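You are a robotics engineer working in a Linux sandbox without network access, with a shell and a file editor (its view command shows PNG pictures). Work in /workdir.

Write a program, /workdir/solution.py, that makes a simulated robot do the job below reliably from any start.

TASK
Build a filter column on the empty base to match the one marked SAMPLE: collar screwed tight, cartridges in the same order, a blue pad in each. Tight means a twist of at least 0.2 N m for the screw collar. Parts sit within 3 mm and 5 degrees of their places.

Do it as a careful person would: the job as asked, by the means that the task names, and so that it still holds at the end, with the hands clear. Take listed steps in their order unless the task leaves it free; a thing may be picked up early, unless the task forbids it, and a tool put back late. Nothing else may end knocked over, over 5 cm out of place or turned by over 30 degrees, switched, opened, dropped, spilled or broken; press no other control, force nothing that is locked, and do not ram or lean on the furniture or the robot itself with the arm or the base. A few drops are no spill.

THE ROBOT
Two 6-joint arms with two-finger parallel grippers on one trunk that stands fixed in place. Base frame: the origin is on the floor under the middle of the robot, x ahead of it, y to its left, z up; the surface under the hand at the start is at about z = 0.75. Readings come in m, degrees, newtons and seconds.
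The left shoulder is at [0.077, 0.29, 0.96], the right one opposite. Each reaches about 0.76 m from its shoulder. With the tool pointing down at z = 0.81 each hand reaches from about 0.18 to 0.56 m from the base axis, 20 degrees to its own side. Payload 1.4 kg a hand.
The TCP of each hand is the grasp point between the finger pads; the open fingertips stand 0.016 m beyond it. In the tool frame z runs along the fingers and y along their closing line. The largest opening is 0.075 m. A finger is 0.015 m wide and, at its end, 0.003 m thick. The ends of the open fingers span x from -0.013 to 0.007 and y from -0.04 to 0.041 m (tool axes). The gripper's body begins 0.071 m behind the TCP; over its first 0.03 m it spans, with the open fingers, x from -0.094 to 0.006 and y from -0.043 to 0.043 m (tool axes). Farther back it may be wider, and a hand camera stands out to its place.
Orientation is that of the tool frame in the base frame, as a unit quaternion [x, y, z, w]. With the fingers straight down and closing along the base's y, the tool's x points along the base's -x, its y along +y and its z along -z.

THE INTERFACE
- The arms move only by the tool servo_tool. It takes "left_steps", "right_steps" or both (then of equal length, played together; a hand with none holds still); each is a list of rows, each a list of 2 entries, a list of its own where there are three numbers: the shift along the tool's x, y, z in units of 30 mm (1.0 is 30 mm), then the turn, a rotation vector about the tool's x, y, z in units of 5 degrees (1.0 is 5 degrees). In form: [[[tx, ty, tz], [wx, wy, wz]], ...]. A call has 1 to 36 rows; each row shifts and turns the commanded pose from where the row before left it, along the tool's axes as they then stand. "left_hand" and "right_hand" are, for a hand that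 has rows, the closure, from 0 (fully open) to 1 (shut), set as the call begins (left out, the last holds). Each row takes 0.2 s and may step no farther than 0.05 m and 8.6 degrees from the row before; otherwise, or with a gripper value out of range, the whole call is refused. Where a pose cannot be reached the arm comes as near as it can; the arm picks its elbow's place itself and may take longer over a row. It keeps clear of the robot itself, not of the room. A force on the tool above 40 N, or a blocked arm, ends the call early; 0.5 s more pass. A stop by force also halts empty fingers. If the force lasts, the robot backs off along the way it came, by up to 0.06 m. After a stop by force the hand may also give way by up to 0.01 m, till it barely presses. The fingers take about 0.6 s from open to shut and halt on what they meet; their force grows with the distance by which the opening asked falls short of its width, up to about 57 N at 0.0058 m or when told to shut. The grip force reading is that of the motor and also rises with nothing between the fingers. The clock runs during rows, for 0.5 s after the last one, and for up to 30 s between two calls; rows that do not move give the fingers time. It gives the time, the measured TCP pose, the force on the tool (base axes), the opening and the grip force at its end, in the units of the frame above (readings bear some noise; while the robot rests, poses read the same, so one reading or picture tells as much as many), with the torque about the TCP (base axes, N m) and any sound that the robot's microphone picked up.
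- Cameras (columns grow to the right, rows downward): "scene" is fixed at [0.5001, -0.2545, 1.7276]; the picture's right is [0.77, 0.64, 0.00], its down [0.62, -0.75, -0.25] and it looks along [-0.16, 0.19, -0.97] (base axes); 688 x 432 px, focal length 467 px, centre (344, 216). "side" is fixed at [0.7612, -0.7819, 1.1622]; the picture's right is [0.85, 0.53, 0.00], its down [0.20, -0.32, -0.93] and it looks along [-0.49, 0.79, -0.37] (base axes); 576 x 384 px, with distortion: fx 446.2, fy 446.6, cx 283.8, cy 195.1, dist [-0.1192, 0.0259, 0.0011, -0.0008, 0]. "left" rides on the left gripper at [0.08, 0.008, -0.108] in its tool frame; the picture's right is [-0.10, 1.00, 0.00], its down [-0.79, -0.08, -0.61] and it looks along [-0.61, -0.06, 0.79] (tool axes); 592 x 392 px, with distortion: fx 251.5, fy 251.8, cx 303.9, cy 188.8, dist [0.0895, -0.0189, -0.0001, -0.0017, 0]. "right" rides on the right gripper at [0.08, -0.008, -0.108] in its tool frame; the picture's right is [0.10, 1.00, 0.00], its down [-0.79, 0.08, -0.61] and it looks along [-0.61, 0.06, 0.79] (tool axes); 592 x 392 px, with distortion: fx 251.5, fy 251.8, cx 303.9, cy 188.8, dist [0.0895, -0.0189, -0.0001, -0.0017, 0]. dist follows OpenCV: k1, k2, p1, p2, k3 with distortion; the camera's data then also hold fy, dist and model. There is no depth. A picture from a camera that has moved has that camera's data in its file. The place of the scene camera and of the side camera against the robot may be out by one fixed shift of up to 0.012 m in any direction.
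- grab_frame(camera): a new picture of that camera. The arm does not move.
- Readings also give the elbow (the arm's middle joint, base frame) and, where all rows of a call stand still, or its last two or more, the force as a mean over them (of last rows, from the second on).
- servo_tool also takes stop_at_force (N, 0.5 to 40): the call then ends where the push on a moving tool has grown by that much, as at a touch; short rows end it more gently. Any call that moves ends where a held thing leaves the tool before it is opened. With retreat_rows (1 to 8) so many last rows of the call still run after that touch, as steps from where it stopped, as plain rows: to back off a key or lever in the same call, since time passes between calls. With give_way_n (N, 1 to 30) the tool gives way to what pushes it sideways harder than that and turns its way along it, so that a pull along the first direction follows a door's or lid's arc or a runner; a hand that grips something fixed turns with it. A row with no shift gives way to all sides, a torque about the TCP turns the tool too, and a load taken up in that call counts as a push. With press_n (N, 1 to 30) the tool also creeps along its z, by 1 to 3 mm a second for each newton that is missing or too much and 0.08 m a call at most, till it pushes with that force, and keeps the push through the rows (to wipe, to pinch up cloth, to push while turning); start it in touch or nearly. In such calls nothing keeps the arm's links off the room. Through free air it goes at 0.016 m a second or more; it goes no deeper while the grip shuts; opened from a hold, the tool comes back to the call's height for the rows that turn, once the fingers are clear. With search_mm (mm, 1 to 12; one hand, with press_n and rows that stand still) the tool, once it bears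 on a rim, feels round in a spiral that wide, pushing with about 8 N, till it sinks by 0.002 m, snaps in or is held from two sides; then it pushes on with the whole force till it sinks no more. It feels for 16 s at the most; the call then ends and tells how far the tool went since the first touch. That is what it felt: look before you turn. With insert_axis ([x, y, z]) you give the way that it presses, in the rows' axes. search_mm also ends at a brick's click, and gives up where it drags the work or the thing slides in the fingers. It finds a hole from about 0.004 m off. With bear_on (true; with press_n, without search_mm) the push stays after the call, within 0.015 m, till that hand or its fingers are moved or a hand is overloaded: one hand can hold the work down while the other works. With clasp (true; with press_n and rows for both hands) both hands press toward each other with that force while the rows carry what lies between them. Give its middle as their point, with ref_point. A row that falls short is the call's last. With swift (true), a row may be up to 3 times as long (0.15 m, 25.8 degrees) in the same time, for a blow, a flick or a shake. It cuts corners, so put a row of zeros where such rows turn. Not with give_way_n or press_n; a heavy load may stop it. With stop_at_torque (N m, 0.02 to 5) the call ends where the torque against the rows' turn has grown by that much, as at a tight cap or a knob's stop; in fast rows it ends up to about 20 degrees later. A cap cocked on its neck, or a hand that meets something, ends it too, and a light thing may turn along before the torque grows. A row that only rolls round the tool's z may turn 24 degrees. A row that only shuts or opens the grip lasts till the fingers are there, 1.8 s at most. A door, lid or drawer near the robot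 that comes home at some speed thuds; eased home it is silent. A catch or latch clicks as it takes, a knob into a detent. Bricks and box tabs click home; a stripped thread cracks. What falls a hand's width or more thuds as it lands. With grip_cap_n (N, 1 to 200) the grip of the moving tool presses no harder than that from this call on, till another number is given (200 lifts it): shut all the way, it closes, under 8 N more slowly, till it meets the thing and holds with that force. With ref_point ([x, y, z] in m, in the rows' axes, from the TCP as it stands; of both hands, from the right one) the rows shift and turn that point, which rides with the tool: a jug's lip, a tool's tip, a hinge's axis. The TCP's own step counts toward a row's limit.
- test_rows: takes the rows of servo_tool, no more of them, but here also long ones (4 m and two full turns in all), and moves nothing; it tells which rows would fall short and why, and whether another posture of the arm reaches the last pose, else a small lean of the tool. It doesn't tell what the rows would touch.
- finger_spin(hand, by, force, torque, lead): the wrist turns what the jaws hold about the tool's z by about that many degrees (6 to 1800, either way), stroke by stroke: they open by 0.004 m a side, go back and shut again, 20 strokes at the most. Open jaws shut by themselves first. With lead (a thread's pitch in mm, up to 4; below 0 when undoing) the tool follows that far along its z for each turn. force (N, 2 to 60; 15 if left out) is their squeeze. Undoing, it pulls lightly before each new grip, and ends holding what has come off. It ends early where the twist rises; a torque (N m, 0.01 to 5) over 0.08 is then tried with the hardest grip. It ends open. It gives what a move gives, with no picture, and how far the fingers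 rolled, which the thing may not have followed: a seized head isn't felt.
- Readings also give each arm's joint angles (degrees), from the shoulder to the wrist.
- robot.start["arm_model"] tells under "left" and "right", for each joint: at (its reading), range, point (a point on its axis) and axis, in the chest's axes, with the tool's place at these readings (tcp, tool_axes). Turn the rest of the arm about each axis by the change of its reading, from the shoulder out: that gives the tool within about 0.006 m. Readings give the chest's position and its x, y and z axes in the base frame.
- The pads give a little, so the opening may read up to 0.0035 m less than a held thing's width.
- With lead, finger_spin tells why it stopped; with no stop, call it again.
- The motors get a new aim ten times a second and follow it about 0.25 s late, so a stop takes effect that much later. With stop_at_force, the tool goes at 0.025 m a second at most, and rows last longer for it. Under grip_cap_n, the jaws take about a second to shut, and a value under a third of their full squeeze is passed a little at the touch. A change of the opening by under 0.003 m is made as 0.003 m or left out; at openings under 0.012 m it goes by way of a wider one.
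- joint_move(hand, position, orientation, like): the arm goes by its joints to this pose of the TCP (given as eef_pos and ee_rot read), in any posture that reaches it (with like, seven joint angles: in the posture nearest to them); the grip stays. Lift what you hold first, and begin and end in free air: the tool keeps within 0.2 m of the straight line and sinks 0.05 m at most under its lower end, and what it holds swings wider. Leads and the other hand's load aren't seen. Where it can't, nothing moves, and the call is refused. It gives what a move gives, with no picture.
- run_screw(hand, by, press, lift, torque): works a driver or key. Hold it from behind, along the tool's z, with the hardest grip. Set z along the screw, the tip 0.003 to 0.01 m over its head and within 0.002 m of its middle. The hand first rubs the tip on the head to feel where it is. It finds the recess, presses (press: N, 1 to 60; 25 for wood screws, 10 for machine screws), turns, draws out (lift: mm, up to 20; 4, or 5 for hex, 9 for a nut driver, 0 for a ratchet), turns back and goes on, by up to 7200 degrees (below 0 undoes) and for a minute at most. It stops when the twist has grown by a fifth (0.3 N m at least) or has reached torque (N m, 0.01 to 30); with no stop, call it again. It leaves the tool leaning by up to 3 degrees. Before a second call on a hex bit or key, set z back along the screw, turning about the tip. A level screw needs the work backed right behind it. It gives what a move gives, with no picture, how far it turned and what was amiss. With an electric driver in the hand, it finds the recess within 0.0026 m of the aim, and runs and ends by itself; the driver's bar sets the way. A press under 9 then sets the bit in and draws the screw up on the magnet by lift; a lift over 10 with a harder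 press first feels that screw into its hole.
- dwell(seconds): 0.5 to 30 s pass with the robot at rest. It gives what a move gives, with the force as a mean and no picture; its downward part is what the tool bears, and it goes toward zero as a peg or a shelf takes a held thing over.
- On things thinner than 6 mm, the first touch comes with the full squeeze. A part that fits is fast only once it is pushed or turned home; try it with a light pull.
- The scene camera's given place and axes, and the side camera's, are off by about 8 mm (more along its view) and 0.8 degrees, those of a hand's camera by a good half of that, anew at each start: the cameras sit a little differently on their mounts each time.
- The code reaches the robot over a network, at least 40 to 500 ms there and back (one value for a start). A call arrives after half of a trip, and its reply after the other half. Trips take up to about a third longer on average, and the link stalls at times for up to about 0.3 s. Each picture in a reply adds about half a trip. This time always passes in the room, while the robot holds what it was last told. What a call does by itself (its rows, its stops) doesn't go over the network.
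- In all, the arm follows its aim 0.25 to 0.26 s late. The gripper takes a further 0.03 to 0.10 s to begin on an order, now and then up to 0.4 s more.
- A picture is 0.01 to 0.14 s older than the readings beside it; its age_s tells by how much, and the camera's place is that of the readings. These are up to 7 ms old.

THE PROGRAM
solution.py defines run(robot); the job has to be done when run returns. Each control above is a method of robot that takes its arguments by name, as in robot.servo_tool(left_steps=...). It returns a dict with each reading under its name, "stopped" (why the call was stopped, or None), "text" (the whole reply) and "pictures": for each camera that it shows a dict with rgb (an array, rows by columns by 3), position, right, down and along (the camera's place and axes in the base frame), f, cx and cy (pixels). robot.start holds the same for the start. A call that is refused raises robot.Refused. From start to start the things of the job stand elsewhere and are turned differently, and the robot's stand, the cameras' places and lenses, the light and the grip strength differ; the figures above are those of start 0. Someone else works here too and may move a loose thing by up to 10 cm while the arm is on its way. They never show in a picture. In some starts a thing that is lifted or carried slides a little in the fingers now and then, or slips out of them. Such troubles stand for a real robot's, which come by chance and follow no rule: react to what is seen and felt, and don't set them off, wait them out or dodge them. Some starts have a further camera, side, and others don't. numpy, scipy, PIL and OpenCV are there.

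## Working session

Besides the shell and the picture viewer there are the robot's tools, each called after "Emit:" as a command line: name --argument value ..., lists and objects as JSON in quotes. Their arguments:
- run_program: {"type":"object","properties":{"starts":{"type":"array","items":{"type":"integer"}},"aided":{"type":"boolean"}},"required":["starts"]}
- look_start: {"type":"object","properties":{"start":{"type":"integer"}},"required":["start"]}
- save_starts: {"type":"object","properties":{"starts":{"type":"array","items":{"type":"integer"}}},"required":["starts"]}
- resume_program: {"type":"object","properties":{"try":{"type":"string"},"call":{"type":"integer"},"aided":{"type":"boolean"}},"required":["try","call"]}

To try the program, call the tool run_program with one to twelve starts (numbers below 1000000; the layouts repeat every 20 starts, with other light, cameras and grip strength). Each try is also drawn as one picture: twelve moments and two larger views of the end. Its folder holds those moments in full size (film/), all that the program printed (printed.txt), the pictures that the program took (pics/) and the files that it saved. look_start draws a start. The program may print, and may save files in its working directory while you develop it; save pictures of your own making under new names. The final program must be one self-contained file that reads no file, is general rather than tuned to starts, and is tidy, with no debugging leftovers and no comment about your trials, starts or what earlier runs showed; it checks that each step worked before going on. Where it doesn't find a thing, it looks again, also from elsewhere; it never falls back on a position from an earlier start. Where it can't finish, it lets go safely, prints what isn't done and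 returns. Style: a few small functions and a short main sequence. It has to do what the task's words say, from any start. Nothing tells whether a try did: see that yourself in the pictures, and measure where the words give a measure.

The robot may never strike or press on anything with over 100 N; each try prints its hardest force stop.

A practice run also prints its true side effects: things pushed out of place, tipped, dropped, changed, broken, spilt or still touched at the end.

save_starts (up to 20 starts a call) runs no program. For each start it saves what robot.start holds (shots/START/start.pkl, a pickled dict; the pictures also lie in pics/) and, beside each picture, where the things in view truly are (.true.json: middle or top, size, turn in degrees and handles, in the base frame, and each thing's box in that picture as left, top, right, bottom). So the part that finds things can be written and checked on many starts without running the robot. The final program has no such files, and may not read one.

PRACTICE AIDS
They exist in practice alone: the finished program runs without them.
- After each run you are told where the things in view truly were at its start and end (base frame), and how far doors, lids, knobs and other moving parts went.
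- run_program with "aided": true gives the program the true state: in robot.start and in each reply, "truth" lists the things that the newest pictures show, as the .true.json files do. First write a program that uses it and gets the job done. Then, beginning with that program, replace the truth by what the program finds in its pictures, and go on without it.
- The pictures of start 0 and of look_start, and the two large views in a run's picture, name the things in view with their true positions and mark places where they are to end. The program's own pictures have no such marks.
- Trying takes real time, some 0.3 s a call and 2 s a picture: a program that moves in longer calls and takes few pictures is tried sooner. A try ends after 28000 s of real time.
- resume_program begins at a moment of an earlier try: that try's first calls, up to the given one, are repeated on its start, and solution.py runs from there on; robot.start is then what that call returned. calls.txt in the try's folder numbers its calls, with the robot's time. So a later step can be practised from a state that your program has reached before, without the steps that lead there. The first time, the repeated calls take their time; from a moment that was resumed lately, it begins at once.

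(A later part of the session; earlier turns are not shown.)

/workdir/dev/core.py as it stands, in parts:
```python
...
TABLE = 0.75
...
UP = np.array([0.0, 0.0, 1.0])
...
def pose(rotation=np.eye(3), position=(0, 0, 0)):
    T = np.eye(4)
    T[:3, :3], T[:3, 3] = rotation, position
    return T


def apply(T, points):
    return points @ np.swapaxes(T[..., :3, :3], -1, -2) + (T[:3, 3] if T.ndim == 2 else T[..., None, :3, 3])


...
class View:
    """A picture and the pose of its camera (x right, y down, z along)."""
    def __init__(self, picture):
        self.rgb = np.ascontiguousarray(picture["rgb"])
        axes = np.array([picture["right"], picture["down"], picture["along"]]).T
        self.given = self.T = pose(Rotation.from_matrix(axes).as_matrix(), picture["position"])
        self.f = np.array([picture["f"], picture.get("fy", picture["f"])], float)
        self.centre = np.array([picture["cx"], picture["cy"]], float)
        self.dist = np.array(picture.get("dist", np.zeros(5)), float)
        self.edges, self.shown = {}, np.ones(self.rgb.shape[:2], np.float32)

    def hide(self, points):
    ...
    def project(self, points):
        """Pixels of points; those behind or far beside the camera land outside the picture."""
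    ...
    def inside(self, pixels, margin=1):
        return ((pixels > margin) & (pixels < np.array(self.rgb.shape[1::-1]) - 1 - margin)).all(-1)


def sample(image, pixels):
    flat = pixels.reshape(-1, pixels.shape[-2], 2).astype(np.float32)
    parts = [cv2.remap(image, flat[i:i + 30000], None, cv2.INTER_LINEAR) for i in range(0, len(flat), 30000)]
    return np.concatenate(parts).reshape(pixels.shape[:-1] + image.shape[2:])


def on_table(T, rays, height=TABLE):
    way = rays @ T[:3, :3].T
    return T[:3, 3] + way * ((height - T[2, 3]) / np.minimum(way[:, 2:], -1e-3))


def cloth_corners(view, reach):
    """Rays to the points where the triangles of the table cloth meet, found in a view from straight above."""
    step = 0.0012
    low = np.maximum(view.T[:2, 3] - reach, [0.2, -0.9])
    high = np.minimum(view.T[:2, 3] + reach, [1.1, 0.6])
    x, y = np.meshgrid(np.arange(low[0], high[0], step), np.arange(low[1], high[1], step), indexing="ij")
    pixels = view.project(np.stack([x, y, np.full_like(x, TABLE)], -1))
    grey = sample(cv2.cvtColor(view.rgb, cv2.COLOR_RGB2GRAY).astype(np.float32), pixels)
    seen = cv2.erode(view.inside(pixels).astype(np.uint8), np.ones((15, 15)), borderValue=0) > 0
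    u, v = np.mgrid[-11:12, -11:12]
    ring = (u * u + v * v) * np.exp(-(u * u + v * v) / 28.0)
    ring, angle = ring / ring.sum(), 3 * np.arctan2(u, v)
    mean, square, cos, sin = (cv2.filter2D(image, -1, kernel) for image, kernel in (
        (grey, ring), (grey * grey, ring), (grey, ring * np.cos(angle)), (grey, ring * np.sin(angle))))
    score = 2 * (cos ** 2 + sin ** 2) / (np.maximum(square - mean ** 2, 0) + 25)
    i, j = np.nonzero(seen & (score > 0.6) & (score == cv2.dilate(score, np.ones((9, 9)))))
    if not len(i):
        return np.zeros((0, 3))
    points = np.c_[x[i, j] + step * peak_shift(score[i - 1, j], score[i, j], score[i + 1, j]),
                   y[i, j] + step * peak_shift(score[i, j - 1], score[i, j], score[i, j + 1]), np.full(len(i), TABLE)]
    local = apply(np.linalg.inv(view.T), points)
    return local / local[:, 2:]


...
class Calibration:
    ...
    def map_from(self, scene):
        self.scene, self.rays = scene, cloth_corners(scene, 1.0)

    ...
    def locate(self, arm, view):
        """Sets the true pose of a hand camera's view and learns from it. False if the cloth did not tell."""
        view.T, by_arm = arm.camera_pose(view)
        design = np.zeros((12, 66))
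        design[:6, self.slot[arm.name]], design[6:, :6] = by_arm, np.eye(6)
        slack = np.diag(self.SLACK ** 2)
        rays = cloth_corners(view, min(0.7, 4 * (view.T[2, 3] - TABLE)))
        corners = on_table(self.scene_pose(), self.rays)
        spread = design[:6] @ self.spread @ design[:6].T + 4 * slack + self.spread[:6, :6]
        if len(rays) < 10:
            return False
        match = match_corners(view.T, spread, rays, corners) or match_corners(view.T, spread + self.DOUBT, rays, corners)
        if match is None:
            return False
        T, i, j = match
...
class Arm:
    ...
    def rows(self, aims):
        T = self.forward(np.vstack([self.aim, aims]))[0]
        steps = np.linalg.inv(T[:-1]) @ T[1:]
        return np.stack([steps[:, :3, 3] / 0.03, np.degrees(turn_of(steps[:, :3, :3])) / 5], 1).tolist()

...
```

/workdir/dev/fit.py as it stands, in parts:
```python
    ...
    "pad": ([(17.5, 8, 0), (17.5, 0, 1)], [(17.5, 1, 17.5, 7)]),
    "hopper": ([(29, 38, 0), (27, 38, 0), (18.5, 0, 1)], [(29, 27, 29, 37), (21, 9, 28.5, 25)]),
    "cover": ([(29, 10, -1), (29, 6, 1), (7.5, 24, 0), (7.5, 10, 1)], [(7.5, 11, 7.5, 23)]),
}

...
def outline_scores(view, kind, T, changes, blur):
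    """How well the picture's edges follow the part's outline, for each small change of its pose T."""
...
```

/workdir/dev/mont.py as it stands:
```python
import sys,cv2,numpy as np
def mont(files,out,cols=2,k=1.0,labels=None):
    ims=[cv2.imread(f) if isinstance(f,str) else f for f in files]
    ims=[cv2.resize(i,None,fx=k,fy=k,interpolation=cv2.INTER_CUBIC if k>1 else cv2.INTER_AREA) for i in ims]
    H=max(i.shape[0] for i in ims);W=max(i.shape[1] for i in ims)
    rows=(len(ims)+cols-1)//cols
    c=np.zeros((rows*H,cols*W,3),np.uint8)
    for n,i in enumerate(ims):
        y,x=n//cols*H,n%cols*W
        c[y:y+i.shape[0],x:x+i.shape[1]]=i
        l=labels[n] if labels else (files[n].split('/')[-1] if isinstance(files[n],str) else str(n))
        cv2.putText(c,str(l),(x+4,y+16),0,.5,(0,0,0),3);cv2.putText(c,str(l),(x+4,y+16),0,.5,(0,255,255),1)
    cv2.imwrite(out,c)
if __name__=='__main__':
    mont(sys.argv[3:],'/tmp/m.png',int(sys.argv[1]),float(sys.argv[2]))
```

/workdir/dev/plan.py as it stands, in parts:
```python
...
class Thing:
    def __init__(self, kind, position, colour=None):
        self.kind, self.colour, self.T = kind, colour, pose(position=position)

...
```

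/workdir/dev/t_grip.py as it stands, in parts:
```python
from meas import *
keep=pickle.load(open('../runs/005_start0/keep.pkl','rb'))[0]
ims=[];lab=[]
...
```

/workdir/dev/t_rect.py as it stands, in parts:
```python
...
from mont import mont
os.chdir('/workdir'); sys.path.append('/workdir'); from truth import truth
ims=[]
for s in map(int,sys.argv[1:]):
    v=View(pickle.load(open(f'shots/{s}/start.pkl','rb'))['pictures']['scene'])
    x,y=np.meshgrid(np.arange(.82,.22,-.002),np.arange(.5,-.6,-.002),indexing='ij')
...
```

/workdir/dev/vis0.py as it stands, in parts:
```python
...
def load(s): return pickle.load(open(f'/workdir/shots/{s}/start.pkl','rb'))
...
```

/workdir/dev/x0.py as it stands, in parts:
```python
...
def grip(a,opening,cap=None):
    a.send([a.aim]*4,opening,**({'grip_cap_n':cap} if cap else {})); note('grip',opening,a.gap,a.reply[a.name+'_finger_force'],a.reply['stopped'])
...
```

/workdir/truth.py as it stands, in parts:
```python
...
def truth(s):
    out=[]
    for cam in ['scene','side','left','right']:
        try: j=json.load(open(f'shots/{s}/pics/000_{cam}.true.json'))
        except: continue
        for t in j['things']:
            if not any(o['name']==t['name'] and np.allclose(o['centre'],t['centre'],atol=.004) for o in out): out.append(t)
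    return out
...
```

```bash
cd /workdir/dev; cat > t_h.py <<'E'
from plan import *
import pickle,sys,os
from mont import mont
keep=pickle.load(open('../runs/005_start0/keep.pkl','rb'))[0]
I=[1,7,12,16,18,19,20,9,10]
mont([keep[i][2]['rgb'][...,::-1] for i in I],'/tmp/m.png',3,1.0,[keep[i][0] for i in I])
os.chdir('/workdir'); sys.path.append('/workdir'); from truth import truth
for s in range(20):
    a,b=truth(s),truth(s+20)
    print(s,len(a),len(b),max(min(np.linalg.norm(np.subtract(t['centre'],u['centre'])) for u in b) for t in a).round(3), pickle.load(open(f'shots/{s}/start.pkl','rb'))['pictures']['scene']['position'],pickle.load(open(f'shots/{s+20}/start.pkl','rb'))['pictures']['scene']['position'])
E
python3 t_h.py
```

```text
0 13 14 0.0 [ 0.5001 -0.2545  1.7276] [ 0.4462 -0.2664  1.7292]
1 14 14 0.0 [ 0.5825 -0.1888  1.7349] [ 0.6062 -0.2555  1.7147]
2 14 16 0.0 [ 0.5356 -0.3941  1.7746] [ 0.6424 -0.1012  1.79  ]
3 14 14 0.0 [ 0.6178 -0.365   1.7459] [ 0.6581 -0.3245  1.7629]
4 13 13 0.0 [ 0.6303 -0.3357  1.7496] [ 0.536  -0.2345  2.1533]
5 14 13 0.146 [ 0.6073 -0.3135  1.6861] [ 0.5326 -0.0772  1.7468]
6 13 13 0.0 [ 0.5602 -0.2618  1.8075] [ 0.5842 -0.3867  1.7681]
7 13 13 0.0 [ 0.5739 -0.2032  1.806 ] [ 0.4587 -0.4781  1.7603]
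8 14 13 0.125 [ 0.6733 -0.466   2.109 ] [ 0.7751 -0.2754  1.7396]
9 16 16 0.144 [ 0.7334 -0.2939  1.7551] [ 0.5834 -0.1104  1.8103]
10 13 13 0.0 [ 0.5722 -0.2207  1.7863] [ 0.6765 -0.3046  1.7552]
11 13 14 0.0 [0.5237 0.2726 1.7789] [0.7238 0.0194 2.0605]
12 13 13 0.0 [ 0.5668 -0.2073  1.8121] [ 0.6165 -0.2314  1.802 ]
13 13 13 0.001 [ 0.5112 -0.4605  1.7874] [ 0.4675 -0.4171  1.8011]
14 13 14 0.0 [ 0.5442 -0.1562  1.7722] [ 0.6337 -0.1355  1.7145]
15 13 13 0.0 [ 0.4796 -0.4074  1.8283] [ 0.6275 -0.4593  1.7246]
16 13 13 0.001 [ 0.7266 -0.3217  1.8086] [ 0.5529 -0.1279  1.8657]
17 13 13 0.0 [ 0.3696 -0.4003  2.0748] [ 0.4385 -0.2332  1.6939]
18 13 13 0.0 [ 0.4016 -0.4929  2.1149] [ 0.5334 -0.0747  1.8518]
19 15 13 0.234 [ 0.7578 -0.6035  2.0814] [ 0.7069 -0.446   1.7628]
```

View /tmp/m.png

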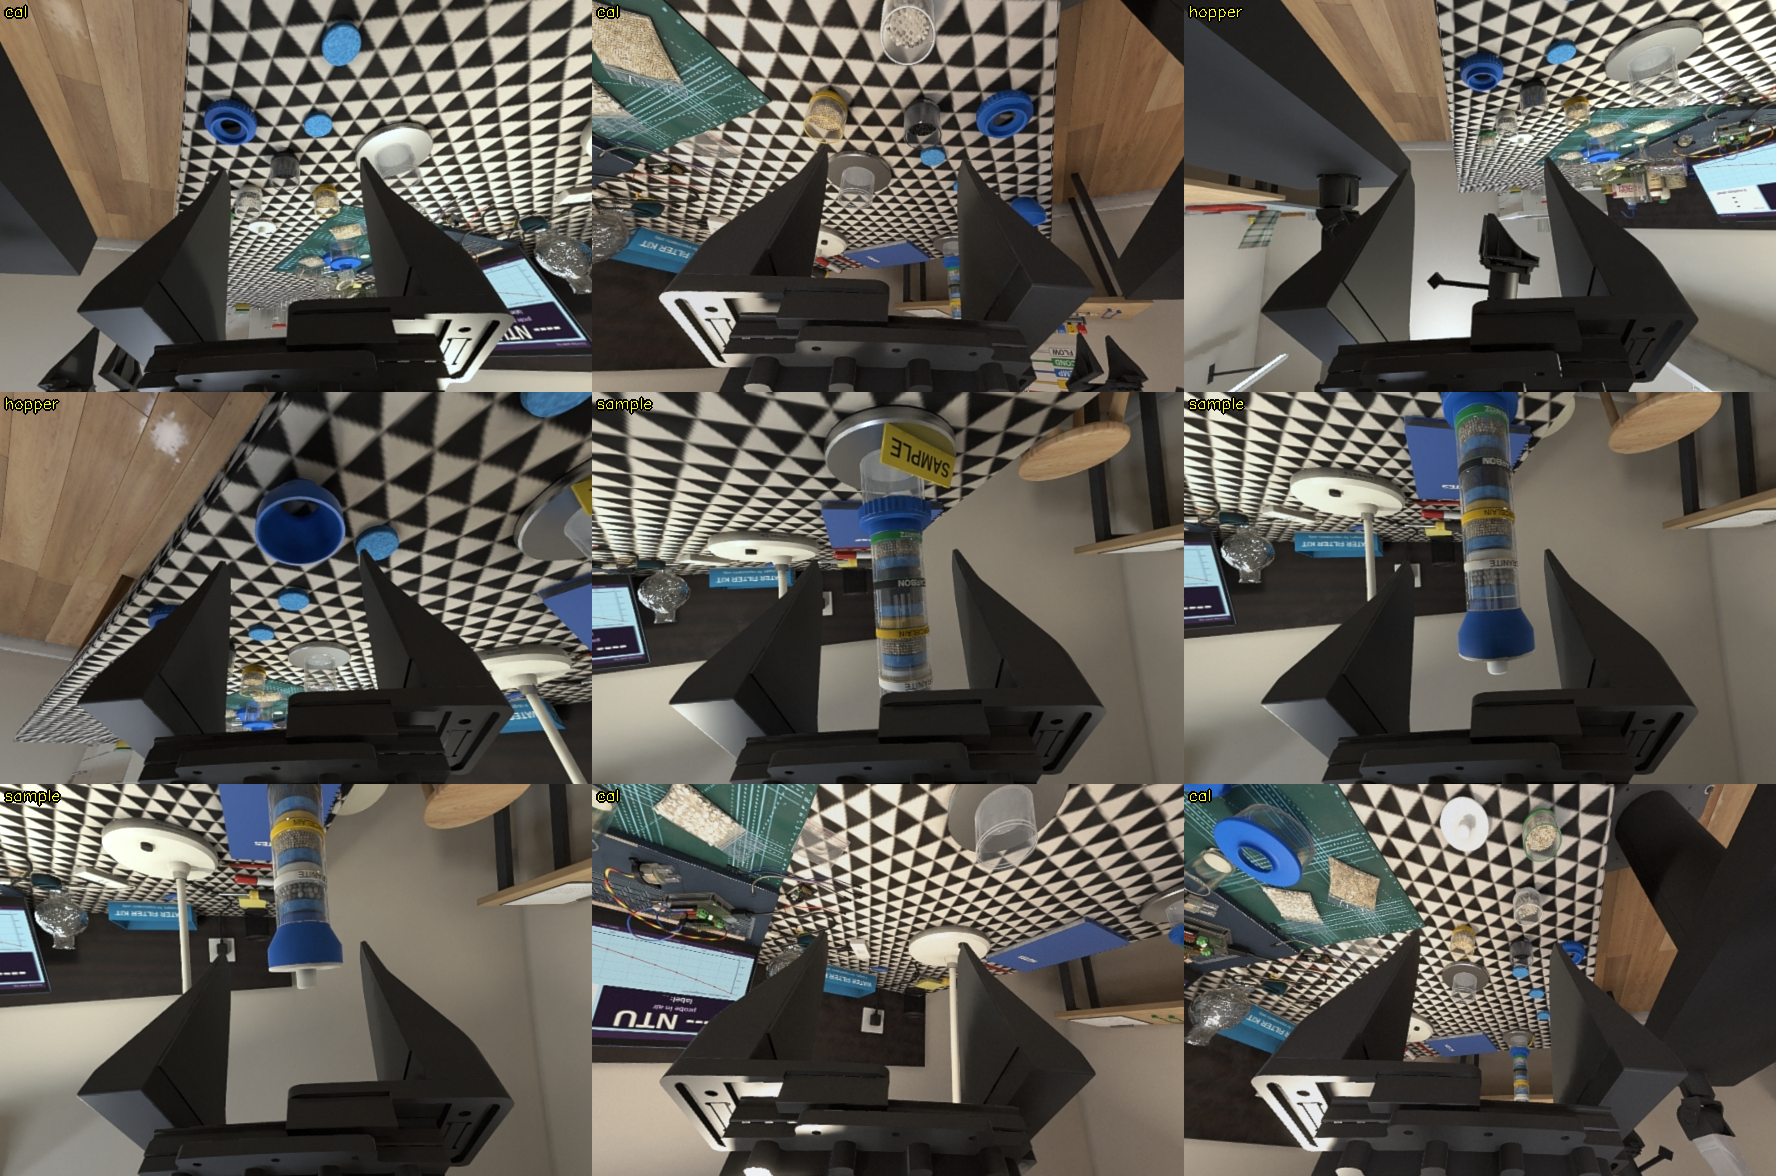

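```bash
cd /workdir/dev; cat > t_rim.py <<'E'
from plan import *
import pickle
from ringmap import ringmap,show
from mont import mont
E
cat t_fit.py; cat > t_dims.py <<'E'
from plan import *
import pickle,sys,os
from mont import mont
keep=pickle.load(open('../runs/005_start0/keep.pkl','rb'))[0]
a=keep[19][2]['rgb'][::-1,::-1,::-1]; b=keep[20][2]['rgb'][::-1,::-1,::-1]; c=keep[16][2]['rgb'][::-1,::-1,::-1]; d=keep[18][2]['rgb'][::-1,::-1,::-1]
mont([a[90:390,200:360],b[150:392,200:370],c[190:340,220:360],d[90:390,200:360]],'/tmp/m.png',4,3.2)
E
python3 t_dims.py
```

```text
from meas import *
from fit import *
import fit,time
def draw(v,kind,T,k=3,S=75,col=(0,0,255)):
    pts=apply(T,outline(kind,apply(np.linalg.inv(T),v.T[:3,3]))[0]); uv=v.project(pts); c=((uv.min(0)+uv.max(0))/2).astype(int)
    S0=max(int(np.ptp(uv,axis=0).max()*.62),20); k=2*S*k/(2*S0)
    M=np.array([[-k,0,k*(c[0]+S0)],[0,-k,k*(c[1]+S0)]],float); im=cv2.warpAffine(v.rgb[:,:,::-1],M,(int(2*S0*k),)*2,flags=cv2.INTER_CUBIC)
    for u in uv@M[:,:2].T+M[:,2]: cv2.circle(im,(int(u[0]*16),int(u[1]*16)),14,col,-1,cv2.LINE_AA,4)
    return im
XY=lambda s:np.eye(6)[:2]*s
if __name__=='__main__':
    V,cal=pickle.load(open('/tmp/v4.pkl','rb')); V=[v for t,v in V if t!='press']
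    keep=pickle.load(open('../runs/005_start0/keep.pkl','rb'))[0]; V5=[mkview(k[2]) for k in keep]
    for v in V+V5: v.edges={}
    ims=[];lab=[]
    for kind,xy,vs in (('collar',(.322,-.116),[V[12]]),('base',(.541,-.086),V[14:16]),('cartridge',(.5,-.211),V[16:18]),('cartridge',(.351,-.353),[V[19]]),('cartridge',(.38,-.257),[V[11]]),('cartridge',(.406,-.158),[V[11]]),('cover',(.437,-.379),[V[18]]),('pad',(.42,-.079),[V[13]]),('hopper',(.316,.109),V5[16:18])):
        for v in vs:
            t=time.time(); T,s=fit_outline([v],kind,pose(position=[*xy,TABLE]),XY(.01)); print(kind,(T[:2,3]-xy)*1000,'%.2f'%s,'%.2fs'%(time.time()-t))
            ims.append(draw(v,kind,T)); lab.append(kind)
    mont(ims,'/tmp/m.png',4,1,lab)
```

View /tmp/m.png

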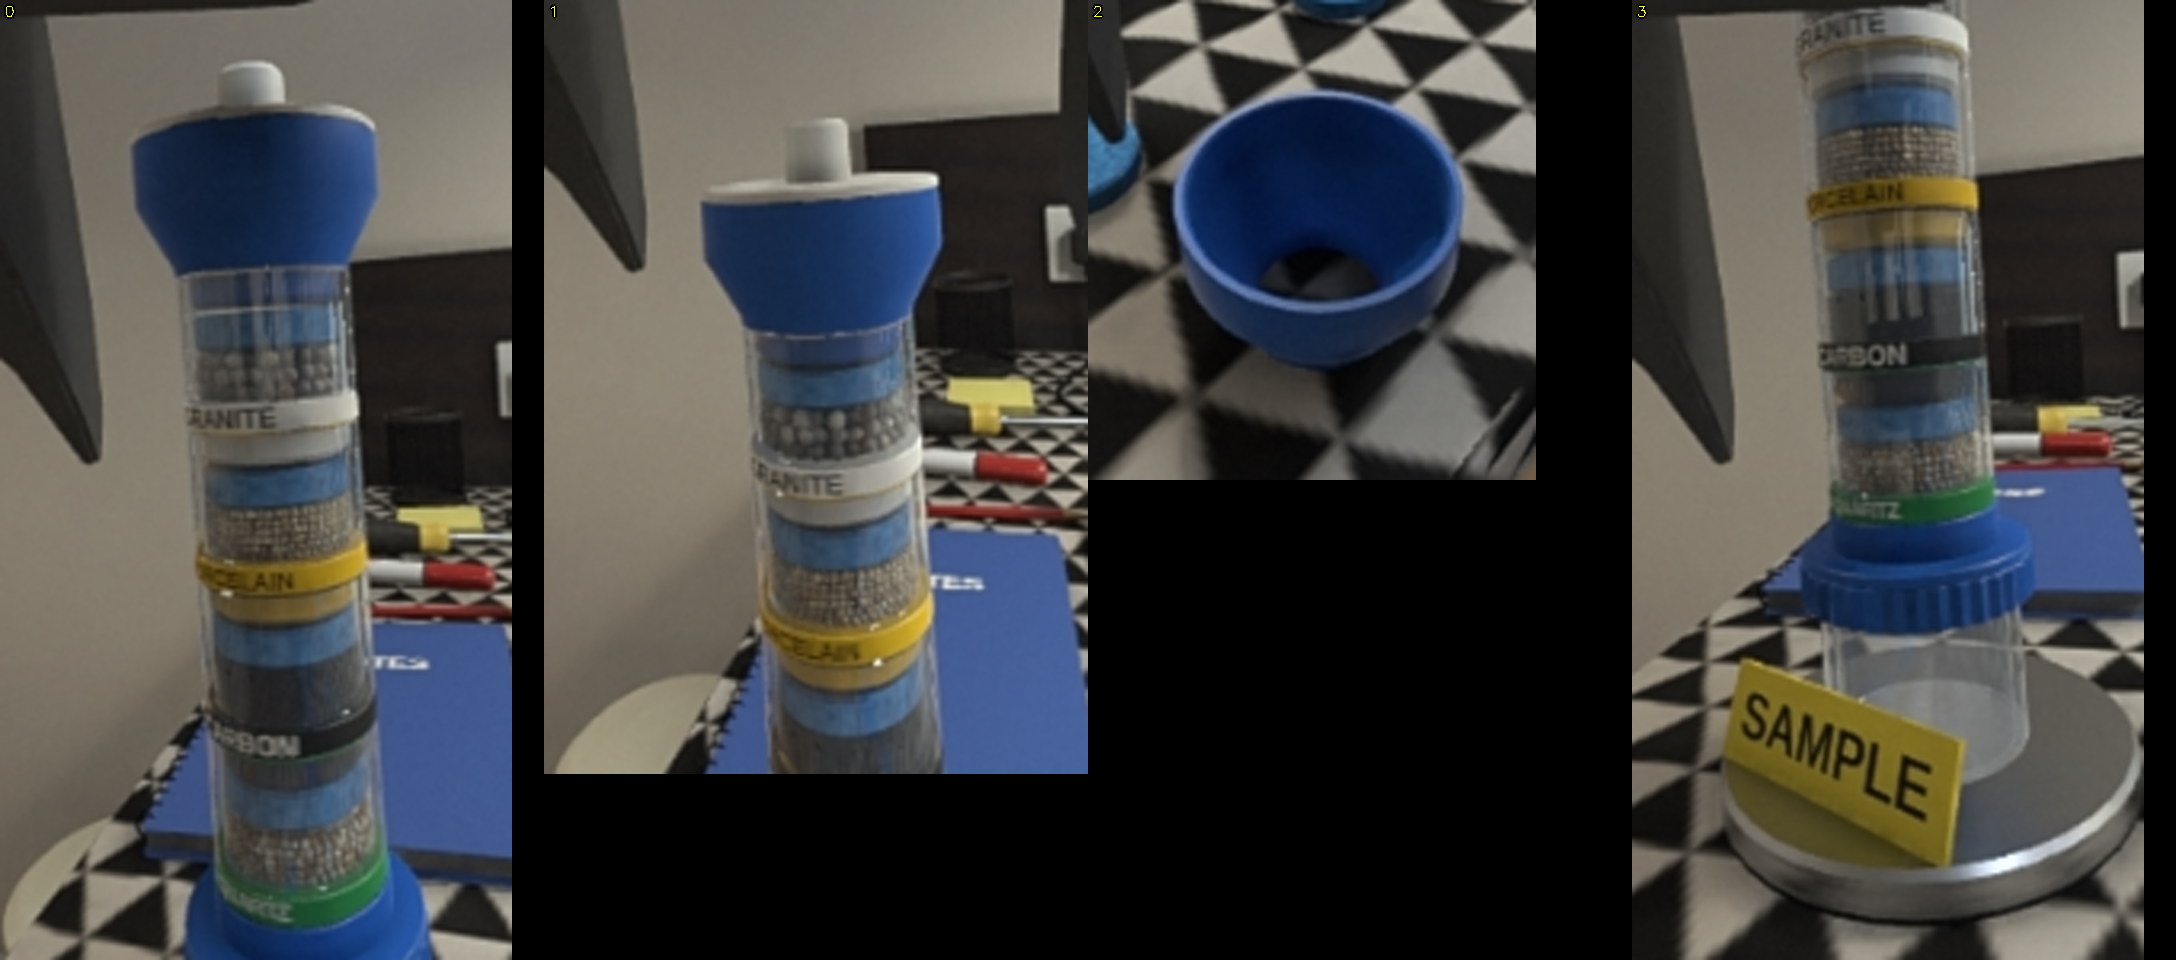

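```bash
cd /workdir/dev; python3 - <<'E'
import re
s=open('core.py').read()
old=s[s.index('def cloth_corners'):s.index('    u, v = np.mgrid[-11:12')]
new='''def from_above(view, reach, step):
    """A grid of points on the table around the camera, their colours in the view, and which of them it shows."""
    low = np.maximum(view.T[:2, 3] - reach, [0.2, -0.9])
    high = np.maximum(np.minimum(view.T[:2, 3] + reach, [1.1, 0.6]), low + 0.05)
    x, y = np.meshgrid(np.arange(low[0], high[0], step), np.arange(low[1], high[1], step), indexing="ij")
    points = np.stack([x, y, np.full_like(x, TABLE)], -1)
    pixels = view.project(points)
    return points, sample(view.rgb.astype(np.float32), pixels), view.inside(pixels)


def cloth_corners(view, reach):
    """Rays to the points where the triangles of the table cloth meet."""
    step = 0.0012
    points, colours, seen = from_above(view, reach, step)
    x, y, grey = points[..., 0], points[..., 1], cv2.cvtColor(colours, cv2.COLOR_RGB2GRAY)
    seen = cv2.erode(seen.astype(np.uint8), np.ones((15, 15)), borderValue=0) > 0
'''
s=s.replace(old,new); open('core.py','w').write(s)
s=open('fit.py').read()
s=s.replace('''"hopper": ([(29, 38, 0), (27, 38, 0), (18.5, 0, 1)], [(29, 27, 29, 37), (21, 9, 28.5, 25)]),''','''"hopper": ([(28.8, 37.7, 0), (27, 37.7, 0), (17.8, 0.3, 1)], [(29, 26, 29, 37), (20.7, 9, 28.5, 23.5)]),''')
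s=s.replace('''"cover": ([(29, 10, -1), (29, 6, 1), (7.5, 24, 0), (7.5, 10, 1)], [(7.5, 11, 7.5, 23)]),
}''','''"cover": ([(28.8, 8.5, -1), (29, 6, 1), (7.3, 23.8, 0), (7.5, 9, 1)], [(7.5, 10, 7.5, 23)]),
    "sample": ([(51.5, 9, 0), (29, 47, 1), (29, 228, 1), (29, 244, 0), (7.3, 260, 0)] + [(21, z, 1) for z in range(74, 200, 36)],
               [(21, 70, 21, 210)]),
}''')
open('fit.py','w').write(s)
E
cat > find.py <<'E'
from plan import *

# ---------------------------------------------------------------- finding things

FACES = {"base": (40, 10), "collar": (25, 14), "cartridge": (9, 26), "pad": (10, 8), "hopper": (22, 26), "cover": (18, 9),
         "sample": (18, 244)}
FLOOR = np.eye(6)[:2]


def ring(radius, height, count=16):
    angle = np.arange(count) * 2 * np.pi / count
    return np.c_[radius * np.cos(angle), radius * np.sin(angle), np.full(count, height)] / 1000


def white_near(view, position):
    corners = on_table(view.T, view.corners)
    near = corners[np.argsort(np.linalg.norm(corners - position, axis=1))[:10]]
    colours = sample(view.rgb, view.project(near[:, None] + ring(9, 0, 24))).reshape(-1, 3).astype(float)
    return np.median(colours[colours.sum(1) >= np.percentile(colours.sum(1), 65)], 0)


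def tint(view, points):
    """Brightness, blueness and greenness of the points, against the white of the cloth near them."""
    r, g, b = np.median(sample(view.rgb, view.project(points)), 0) / white_near(view, points.mean(0))
    return np.array([(r + g + b) / 3, (b - r) / (r + g + b + 0.2), (2 * g - r - b) / (r + g + b + 0.2)])


def pattern(view, reach):
    points, colours, seen = from_above(view, reach, 0.002)
    grey = cv2.GaussianBlur(colours.mean(2), (0, 0), 1.3)
    disc = cv2.getStructuringElement(cv2.MORPH_ELLIPSE, (13, 13)).astype(np.float32)
    mean, square = (cv2.filter2D(image, -1, disc / disc.sum()) for image in (grey, grey * grey))
    spread = np.sqrt(np.maximum(square - mean ** 2, 0))
    usual = cv2.GaussianBlur(cv2.dilate(cv2.blur(spread, (9, 9)), np.ones((35, 35))), (0, 0), 10)
    return points, np.where(seen, spread / (usual + 5), 1).astype(np.float32)
E
cat > t_find.py <<'E'
from find import *
import pickle,sys,os
from mont import mont
np.set_printoptions(precision=2, suppress=True, linewidth=200)
os.chdir('/workdir'); sys.path.append('/workdir'); from truth import truth
def kind_of(t):
    n=t['name']
    return 'sample' if 'sample' in n else n.split()[-1] if n.split()[-1] in FACES else None
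if __name__=='__main__':
  ims=[];rows=[]
  for s in range(40):
    v=View(pickle.load(open(f'shots/{s}/start.pkl','rb'))['pictures']['scene']); v.corners=cloth_corners(v,1.0)
    P,pl=pattern(v,1.0)
    if s in (2,11,17,24): ims.append(cv2.applyColorMap((np.clip(pl,0,1)*255).astype(np.uint8)[::-1,::-1][120:],cv2.COLORMAP_INFERNO))
    T=[t for t in truth(s%20) if kind_of(t)]; g=np.mgrid[-.035:.035:.002,-.035:.035:.002].reshape(2,-1).T; ch=np.c_[g,np.zeros((len(g),4))]
    tot=sum(outline_scores(v,kind_of(t),pose(position=[*t['centre'][:2],TABLE]),ch,.8) for t in T if kind_of(t)!='sample'); sh=g[np.argmax(tot)]
    g=np.mgrid[-.005:.0051:.001,-.005:.0051:.001].reshape(2,-1).T; ch=np.c_[g,np.zeros((len(g),4))]
    for t in T:
        p=np.r_[t['centre'][:2]+sh,TABLE]; k=kind_of(t)
        sc={kk:outline_scores(v,kk,pose(position=p),ch,.8) for kk in FACES}; p=p+ch[np.argmax(sc[k]),:3]
        face=p+ring(*FACES[k]); c=on_table(v.T,(face.mean(0)[None]-v.T[:3,3])@v.T[:3,:3])[0]; ij=np.clip(((c-P[0,0])[:2]/.002).round().astype(int),0,np.array(pl.shape)-1)
        rows.append((s,t['name'].split()[0] if k=='cartridge' else k,np.r_[[sc[kk].max() for kk in FACES],pl[ij[0],ij[1]],tint(v,face)]))
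  pickle.dump(rows,open('/tmp/rows.pkl','wb'))
  print(list(FACES),'pattern, tint')
  for k in sorted({r[1] for r in rows}):
    A=np.array([r[2] for r in rows if r[1]==k]); print(k,len(A))
    for q in (8,50,92): print('   ',np.percentile(A,q,axis=0))
  mont(ims,'/tmp/m.png',2,1.0)
E
time python3 t_find.py
```

```text
['base', 'collar', 'cartridge', 'pad', 'hopper', 'cover', 'sample'] pattern, tint
base 40
    [ 1.01  0.5   0.45  0.38  0.63  0.49  0.27  0.04  0.54 -0.01 -0.02]
    [ 1.32  0.63  0.67  0.58  1.08  0.72  0.43  0.05  0.65  0.01 -0.01]
    [1.66 0.79 1.02 0.97 1.48 0.92 0.64 0.09 0.93 0.03 0.  ]
carbon 40
    [ 0.21  0.44  0.79  0.77  0.26  0.34  0.1   0.03  0.17 -0.03 -0.01]
    [ 0.49  0.64  1.16  1.44  0.51  0.54  0.26  0.04  0.19 -0.   -0.  ]
    [0.65 0.96 1.34 1.67 1.16 0.99 0.48 0.12 0.22 0.01 0.01]
collar 40
    [ 0.3   1.06  0.76  0.71  0.54  1.27  0.03  0.27  0.48  0.3  -0.12]
    [ 0.54  1.31  0.96  0.93  1.07  1.69  0.13  0.35  0.53  0.37 -0.11]
    [ 0.7   1.49  1.13  1.18  1.56  1.92  0.21  0.45  0.57  0.4  -0.08]
cover 40
    [ 0.33  0.59  0.33  0.12  0.5   1.24  0.02  0.05  1.03  0.   -0.01]
    [0.45 0.88 0.5  0.28 1.   1.58 0.15 0.11 1.1  0.02 0.  ]
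    [0.66 1.11 0.76 0.55 1.63 1.96 0.33 0.28 1.17 0.04 0.01]
granite 40
    [ 0.23  0.32  0.71  0.63  0.26  0.18  0.14  0.07  0.84 -0.04 -0.01]
    [ 0.51  0.62  1.04  0.94  0.76  0.56  0.26  0.09  0.88 -0.03  0.  ]
    [ 0.74  0.96  1.36  1.27  1.12  1.05  0.59  0.11  0.92 -0.01  0.01]
hopper 40
    [ 0.48  0.75  0.89  1.06  1.46  0.46  0.1   0.25  0.41  0.35 -0.15]
    [ 0.66  0.95  1.04  1.31  1.68  0.98  0.2   0.4   0.44  0.4  -0.12]
    [ 1.07  1.3   1.41  1.55  1.85  1.69  0.46  0.51  0.5   0.42 -0.08]
pad 160
    [ 0.11  0.45  0.49  1.59  0.19  0.23  0.03  0.03  0.72  0.25 -0.01]
    [0.3  0.68 0.77 2.02 0.49 0.4  0.14 0.04 0.78 0.28 0.  ]
    [0.51 0.95 1.23 2.26 1.17 0.87 0.26 0.08 0.81 0.29 0.01]
porcelain 40
    [ 0.29  0.42  0.76  0.66  0.45  0.37  0.15  0.05  0.84 -0.08  0.02]
    [ 0.63  0.71  1.06  0.89  0.83  0.63  0.27  0.08  0.88 -0.07  0.03]
    [ 0.9   0.97  1.32  1.19  1.2   1.02  0.66  0.14  0.93 -0.06  0.04]
quartz 40
    [ 0.29  0.42  0.8   0.71  0.33  0.25  0.13  0.06  0.85 -0.06  0.01]
    [ 0.42  0.64  1.03  1.06  0.66  0.54  0.3   0.09  0.9  -0.05  0.02]
    [ 0.9   1.05  1.29  1.44  1.15  1.14  0.52  0.16  0.96 -0.03  0.03]
sample 40
    [ 1.05  0.41  0.64  0.28  1.01  0.23  1.17  0.14  1.05  0.01 -0.  ]
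    [1.15 0.64 0.8  0.7  1.52 0.43 1.5  0.21 1.17 0.02 0.  ]
    [1.27 0.9  1.12 1.03 1.78 0.76 1.81 0.29 1.26 0.02 0.01]
real	0m32.941s
user	0m30.169s
sys	0m2.539s
```

View /tmp/m.png

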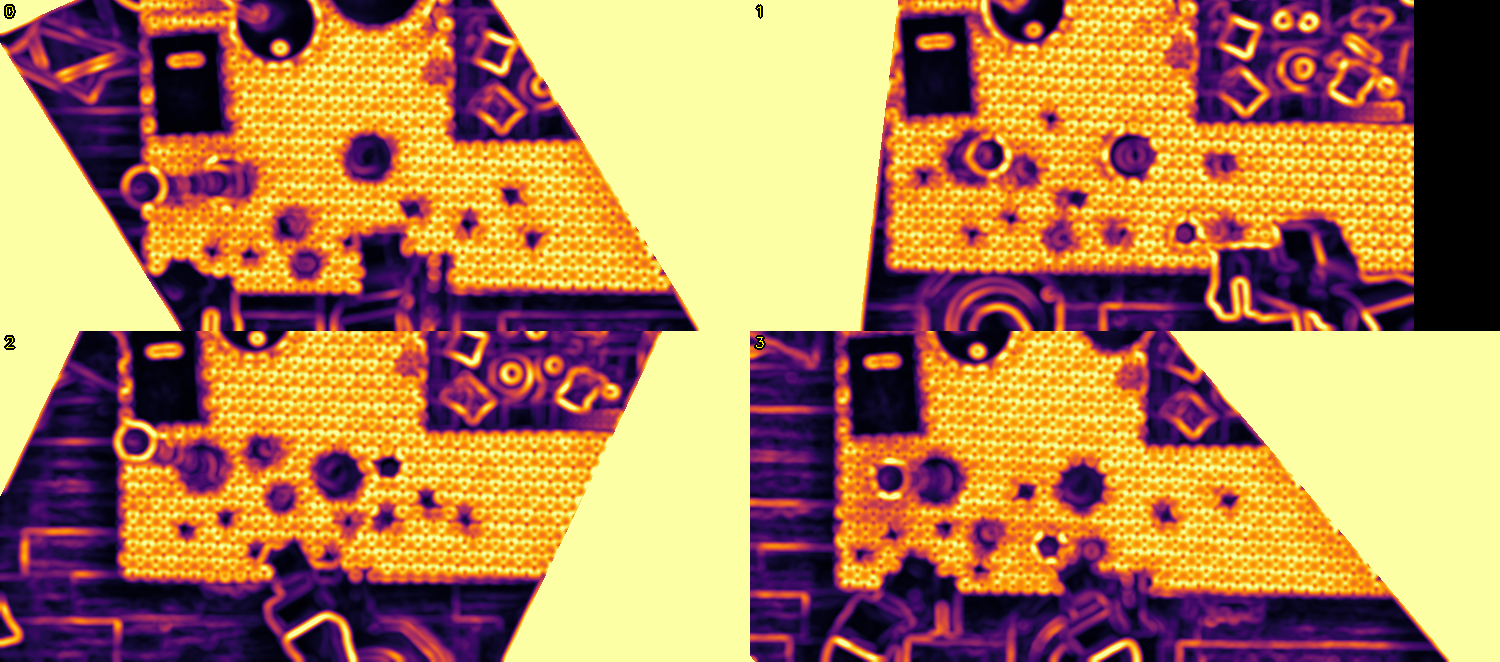

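```bash
cd /workdir/dev; mkdir -p old; cp core.py fit.py plan.py x0.py old/; cat > fit.py <<'E'
from core import *

# ---------------------------------------------------------------- the round parts

class Kind:
    """The shape and colour of a round part. Lengths are in mm from the middle of its underside.

    solids: the cylinders (radius, top) that cover it.
    rings: its circular edges (radius, height, the side that shows: 1 near, -1 far, 0 both).
    walls: its straight flanks (radius, height, radius, height).
    face, tint: a circle (radius, height) on it, and the least and most brightness and blueness there.
    grip: width, height of the fingertips, length of finger that overlaps, squeeze (N).
    sink: how deep it enters the part below.
    """

    def __init__(self, name, solids, rings, walls, face, tint, grip=None, sink=0):
        self.name, self.rings, self.walls, self.face, self.tint = name, rings, walls, face, tint
        self.solids, self.sink = np.array(solids) / 1000, sink / 1000
        self.radius, self.height = self.solids.max(0)
        if grip:
            self.width, self.tips, self.overlap = np.array(grip[:3]) / 1000
            self.squeeze = grip[3]


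BLUE, WHITE = ((0.2, 0.9), (0.2, 0.7)), ((0.75, 2.0), (-0.07, 0.09))
COLLAR = Kind("collar", [(29, 14), (21, 22)],
              [(20.7, 21.7, 0), (18.3, 21.4, -1), (28.6, 13.8, 0), (29, 1, 1), (11.5, 14, 1), (11.5, 11, -1), (21, 14, 1), (18.2, 14, -1)],
              [(29, 1, 29, 13)], (25, 14), BLUE, (58, 3, 6, 50), 6)
CARTRIDGE = Kind("cartridge", [(21, 44)],
                 [(20.7, 43.6, 0), (18.8, 43.6, 0), (21, 13.7, 1), (20.7, 8, 1), (17.8, 0.3, 1), (16.8, 26, -1)],
                 [(21, 9, 21, 43)], (9, 26), ((0.0, 1.2), (-0.16, 0.07)), (42, 16, 12, 40), 8)
PAD = Kind("pad", [(17.5, 8)], [(17.5, 8, 0), (17.5, 0, 1)], [(17.5, 1, 17.5, 7)], (10, 8), ((0.45, 1.2), (0.15, 0.42)), (35, 2.5, 3, 8), 18)
HOPPER = Kind("hopper", [(29, 38)], [(28.8, 37.7, 0), (27, 37.7, 0), (17.8, 0.3, 1)],
              [(29, 26, 29, 37), (20.7, 9, 28.5, 23.5)], (23, 36), ((0.1, 0.9), (0.2, 0.7)), (58, 21, 9, 25), 8)
COVER = Kind("cover", [(29, 9), (8, 24)], [(28.8, 8.5, -1), (29, 6, 1), (7.3, 23.8, 0), (7.5, 9, 1)],
             [(7.5, 10, 7.5, 23)], (19, 9), WHITE, (15, 12, 6, 30), 6)
STACK = [(COLLAR, 46), (CARTRIDGE, 60), (CARTRIDGE, 96), (CARTRIDGE, 132), (CARTRIDGE, 168), (HOPPER, 204), (COVER, 236)]


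def column_of(count):
    """The base with the lowest count parts of the stack on it."""
    solids, rings, walls = [(52, 10), (26, 56)], [(50.7, 10, 0), (51.8, 8.5, 1), (52, 1.5, 1), (25.3, 10, 0)], [(25.4, 12, 25.4, 46)]
    if not count:
        rings += [(26, 49, 1), (26, 53, 1), (25, 56.3, -1)]
    for level, (kind, z) in enumerate(STACK[:count], 1):
        solids += [(1000 * radius, 1000 * top + z) for radius, top in kind.solids]
        rings += [(r, h + z, side if level == count else 1) for r, h, side in kind.rings if level == count or r > 20]
        walls += [(r0, z0 + z, r1, z1 + z) for r0, z0, r1, z1 in kind.walls]
    return Kind("column", solids, rings, walls, (42, 10), ((0.3, 1.6), (-0.08, 0.12)), sink=0)


SAMPLE = column_of(len(STACK))
SAMPLE.name, SAMPLE.face, SAMPLE.tint = "sample", (19, 245), WHITE
SAMPLE.solids[0] = 0.056, 0.045


class Thing:
    def __init__(self, kind, position):
        self.kind, self.T = kind, pose(position=position)
        self.colour, self.seen_from = None, np.inf

    @property
    def position(self):
        return self.T[:3, 3]


def circle(radius, height, count=12):
    angle = np.arange(count) * 2 * np.pi / count
    return np.c_[radius * np.cos(angle), radius * np.sin(angle), np.full(count, height)]


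def outline(kind, eye):
    """Points on the outline of a part as seen from eye, and the outline's direction there, in the part's frame."""
    points, along = [], []
    for radius, height, side in kind.rings:
        out = circle(1, 0, int(3 * radius))
        out = out[side * (out @ eye - radius / 1000) >= 0]
        points.append((out * radius + height * UP) / 1000)
        along.append(np.cross(UP, out))
    for r0, z0, r1, z1 in kind.walls:
        spread = np.arccos(np.clip((r0 + (1000 * eye[2] - z0) * (r1 - r0) / (z1 - z0)) / (1000 * np.hypot(*eye[:2])), -1, 1))
        for angle in np.arctan2(eye[1], eye[0]) + np.array([-spread, spread]):
            out = np.array([np.cos(angle), np.sin(angle), 0])
            ends = (out * r0 + z0 * UP) / 1000, (out * r1 + z1 * UP) / 1000
            points.append(np.linspace(*ends, int((z1 - z0) / 2) + 1))
            along.append(np.tile(ends[1] - ends[0], (len(points[-1]), 1)))
    along = np.vstack(along)
    return np.vstack(points), along / np.linalg.norm(along, axis=1, keepdims=True)

E
sed -n '/^def edge_field/,$p' old/fit.py | sed '1i\\' >> fit.py
python3 - <<'E'
s=open('core.py').read()
s=s.replace('''        self.edges, self.shown = {}, np.ones(self.rgb.shape[:2], np.float32)
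''','''        self.edges, self.shown, self.corners = {}, np.ones(self.rgb.shape[:2], np.float32), None
''')
s=s.replace("rays = cloth_corners(view, min(0.7, 4 * (view.T[2, 3] - TABLE)))","rays = view.corners = cloth_corners(view, min(0.7, 4 * (view.T[2, 3] - TABLE)))")
s=s.replace("self.scene, self.rays = scene, cloth_corners(scene, 1.0)","self.scene, self.rays = scene, scene.corners")
open('core.py','w').write(s)
E
cat > find.py <<'E'
from fit import *

# ---------------------------------------------------------------- finding things

GRID = 0.002
FLOOR = np.eye(6)[:2]
BANDS = {"green": (0.4, -0.03, 0.5), "yellow": (0.7, -0.33, 0.17), "white": (0.9, 0.0, 0.0), "black": (0.17, 0.0, 0.0)}


def tint_of(colours):
    """Brightness, blueness and greenness of colours that are given as shares of white."""
    r, g, b = np.moveaxis(colours, -1, 0)
    return np.stack([(r + g + b) / 3, (b - r) / (r + g + b + 0.2), (2 * g - r - b) / (r + g + b + 0.2)], -1)


def around(image, radius, width=None):
    """The mean of a map over a disc, or over a ring of that width, about each of its points."""
    size = int(radius / GRID) + 3
    distance = GRID * np.hypot(*np.mgrid[-size:size + 1, -size:size + 1])
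    kernel = (distance <= radius) if width is None else (np.abs(distance - radius) <= width / 2)
    return cv2.filter2D(image.astype(np.float32), -1, kernel / kernel.sum())


class Chart:
    """A view laid flat on the table: where it shows the cloth, and its colours against the cloth's white."""

    def __init__(self, view):
        self.view, self.eye = view, view.T[:3, 3]
        self.points, colours, self.seen = from_above(view, min(1.0, 2.6 * (self.eye[2] - TABLE)), GRID)
        self.seen &= sample(view.shown, view.project(self.points)) > 0.9
        marks = np.zeros(self.seen.shape)
        marks[self.cells(on_table(view.T, view.corners))] = 1
        self.cloth = around(marks, 0.018) > 1e-4
        colours = cv2.GaussianBlur(colours, (0, 0), 1.0)
        grey = colours.mean(2)
        mean = around(grey, 0.013)
        spread = np.sqrt(np.maximum(around(grey * grey, 0.013) - mean ** 2, 0))
        near = around(marks, 0.012) > 1e-4
        self.white = self.spread_out(colours, near & (grey > mean + 0.8 * spread))
        self.pattern = spread / (self.spread_out(spread[..., None], near)[..., 0] + 1)
        self.tint = tint_of(colours / (self.white + 1))

    @staticmethod
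    def spread_out(values, known):
        weighted = np.dstack([values * known[..., None], known]).astype(np.float32)
        weighted = cv2.blur(cv2.blur(weighted, (35, 35)), (35, 35)) + 0.01 * weighted.mean((0, 1)) + 1e-9
        return weighted[..., :-1] / weighted[..., -1:]

    def cells(self, points):
        """Where points appear in the chart, held within its border."""
        flat = self.eye + (points - self.eye) * (self.eye[2] - TABLE) / np.maximum(self.eye[2] - points[..., 2:], 1e-3)
        index = np.clip((flat - self.points[0, 0])[..., :2] / GRID, 0, np.array(self.seen.shape) - 1).round().astype(int)
        return index[..., 0], index[..., 1]

    def blot(self, thing):
        """Leaves out what a thing covers."""
        for radius, top in thing.kind.solids:
            corners = apply(thing.T, np.vstack([circle(radius + 0.003, z) for z in (max(top - 0.05, 0), top)]))
            hull = cv2.convexHull(np.stack(self.cells(corners)[::-1], -1).astype(np.int32))
            self.seen &= cv2.fillConvexPoly(np.ones(self.seen.shape, np.uint8), hull, 0) > 0

    def bare(self, thing):
        """Whether plain cloth shows where the thing should be."""
        cells = self.cells(thing.position + circle(0.004, min(thing.kind.height, 0.026), 4))
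        within = all(0 < index.min() and index.max() < size - 1 for index, size in zip(cells, self.seen.shape))
        return within and self.seen[cells].all() and self.cloth[cells].all() and self.pattern[cells].min() > 0.75

    def candidates(self, kind):
        """Places on the table where a part of this kind would match the colours, each with its outline's score."""
        radius, height = np.array(kind.face) / 1000
        if self.eye[2] < TABLE + height + 0.04:
            return []
        scale = (self.eye[2] - TABLE) / (self.eye[2] - TABLE - height)
        low, high = np.array(kind.tint).T
        match = self.seen & ((self.tint[..., :2] > low) & (self.tint[..., :2] < high)).all(2)
        good = around(match, radius * scale, 0.004) > (0.5 if kind.name == "column" else 0.75)
        if kind.name != "column":
            good &= self.pattern < (0.35 if kind in (CARTRIDGE, PAD) else 0.65)
        places = self.eye + (self.points[good] - self.eye) / scale - height * UP
        places = places[around(self.cloth, kind.radius + 0.025, 0.02)[self.cells(places)] > 0.3]
        found = []
        tiles = (places[:, :2] // 0.05) @ [1, 1000]
        for tile in np.unique(tiles):
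            here = places[tiles == tile]
            changes = np.c_[here - here.mean(0), np.zeros((len(here), 3))]
            scores = outline_scores(self.view, kind, pose(position=here.mean(0)), changes, 0.8 if self.eye[2] > 1.4 else 1.6)
            found.append((scores.max(), Thing(kind, here[scores.argmax()])))
        return found

    def detect(self, kinds, least):
        found = []
        for score, thing in sorted(sum(map(self.candidates, kinds), []), key=lambda entry: -entry[0]):
            apart = all(np.linalg.norm(thing.position - other.position) > 0.9 * (thing.kind.radius + other.kind.radius) for other in found)
            if score > least and apart:
                thing.score, thing.seen_from = score, np.linalg.norm(thing.position - self.eye)
                found.append(thing)
        return found

    def band(self, T):
        """The colour of the band of the cartridge at T, and how far the next best colour is behind."""
        out = circle(0.021, 0, 60)
        facing = out[out @ (self.eye - T[:3, 3]) > 0.6 * 0.021 * np.linalg.norm((self.eye - T[:3, 3])[:2])]
        pixels = self.view.project(apply(T, np.vstack([facing + z * UP for z in (0.0095, 0.011, 0.0125)])))
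        if (sample(self.view.shown, pixels) < 0.9).any():
            return None, 0
        white = self.white[self.cells(np.r_[T[:2, 3], TABLE])]
        return tint_of(np.median(sample(self.view.rgb, pixels), 0) / white)
E
cat > t_find.py <<'E'
from find import *
import pickle,sys,os,time
from mont import mont
np.set_printoptions(precision=2, suppress=True, linewidth=200)
os.chdir('/workdir'); sys.path.append('/workdir'); from truth import truth
def kind_of(t):
    n=t['name']; k=n.split()[-1]
    return 'sample' if 'sample' in n else 'column' if k=='base' else k if k in('collar','cartridge','pad','hopper','cover') else None
def found_in(v,least=.5):
    ch=Chart(v); out=[]
    for kinds in ([SAMPLE],[column_of(0)],[COLLAR,CARTRIDGE,PAD,HOPPER,COVER]):
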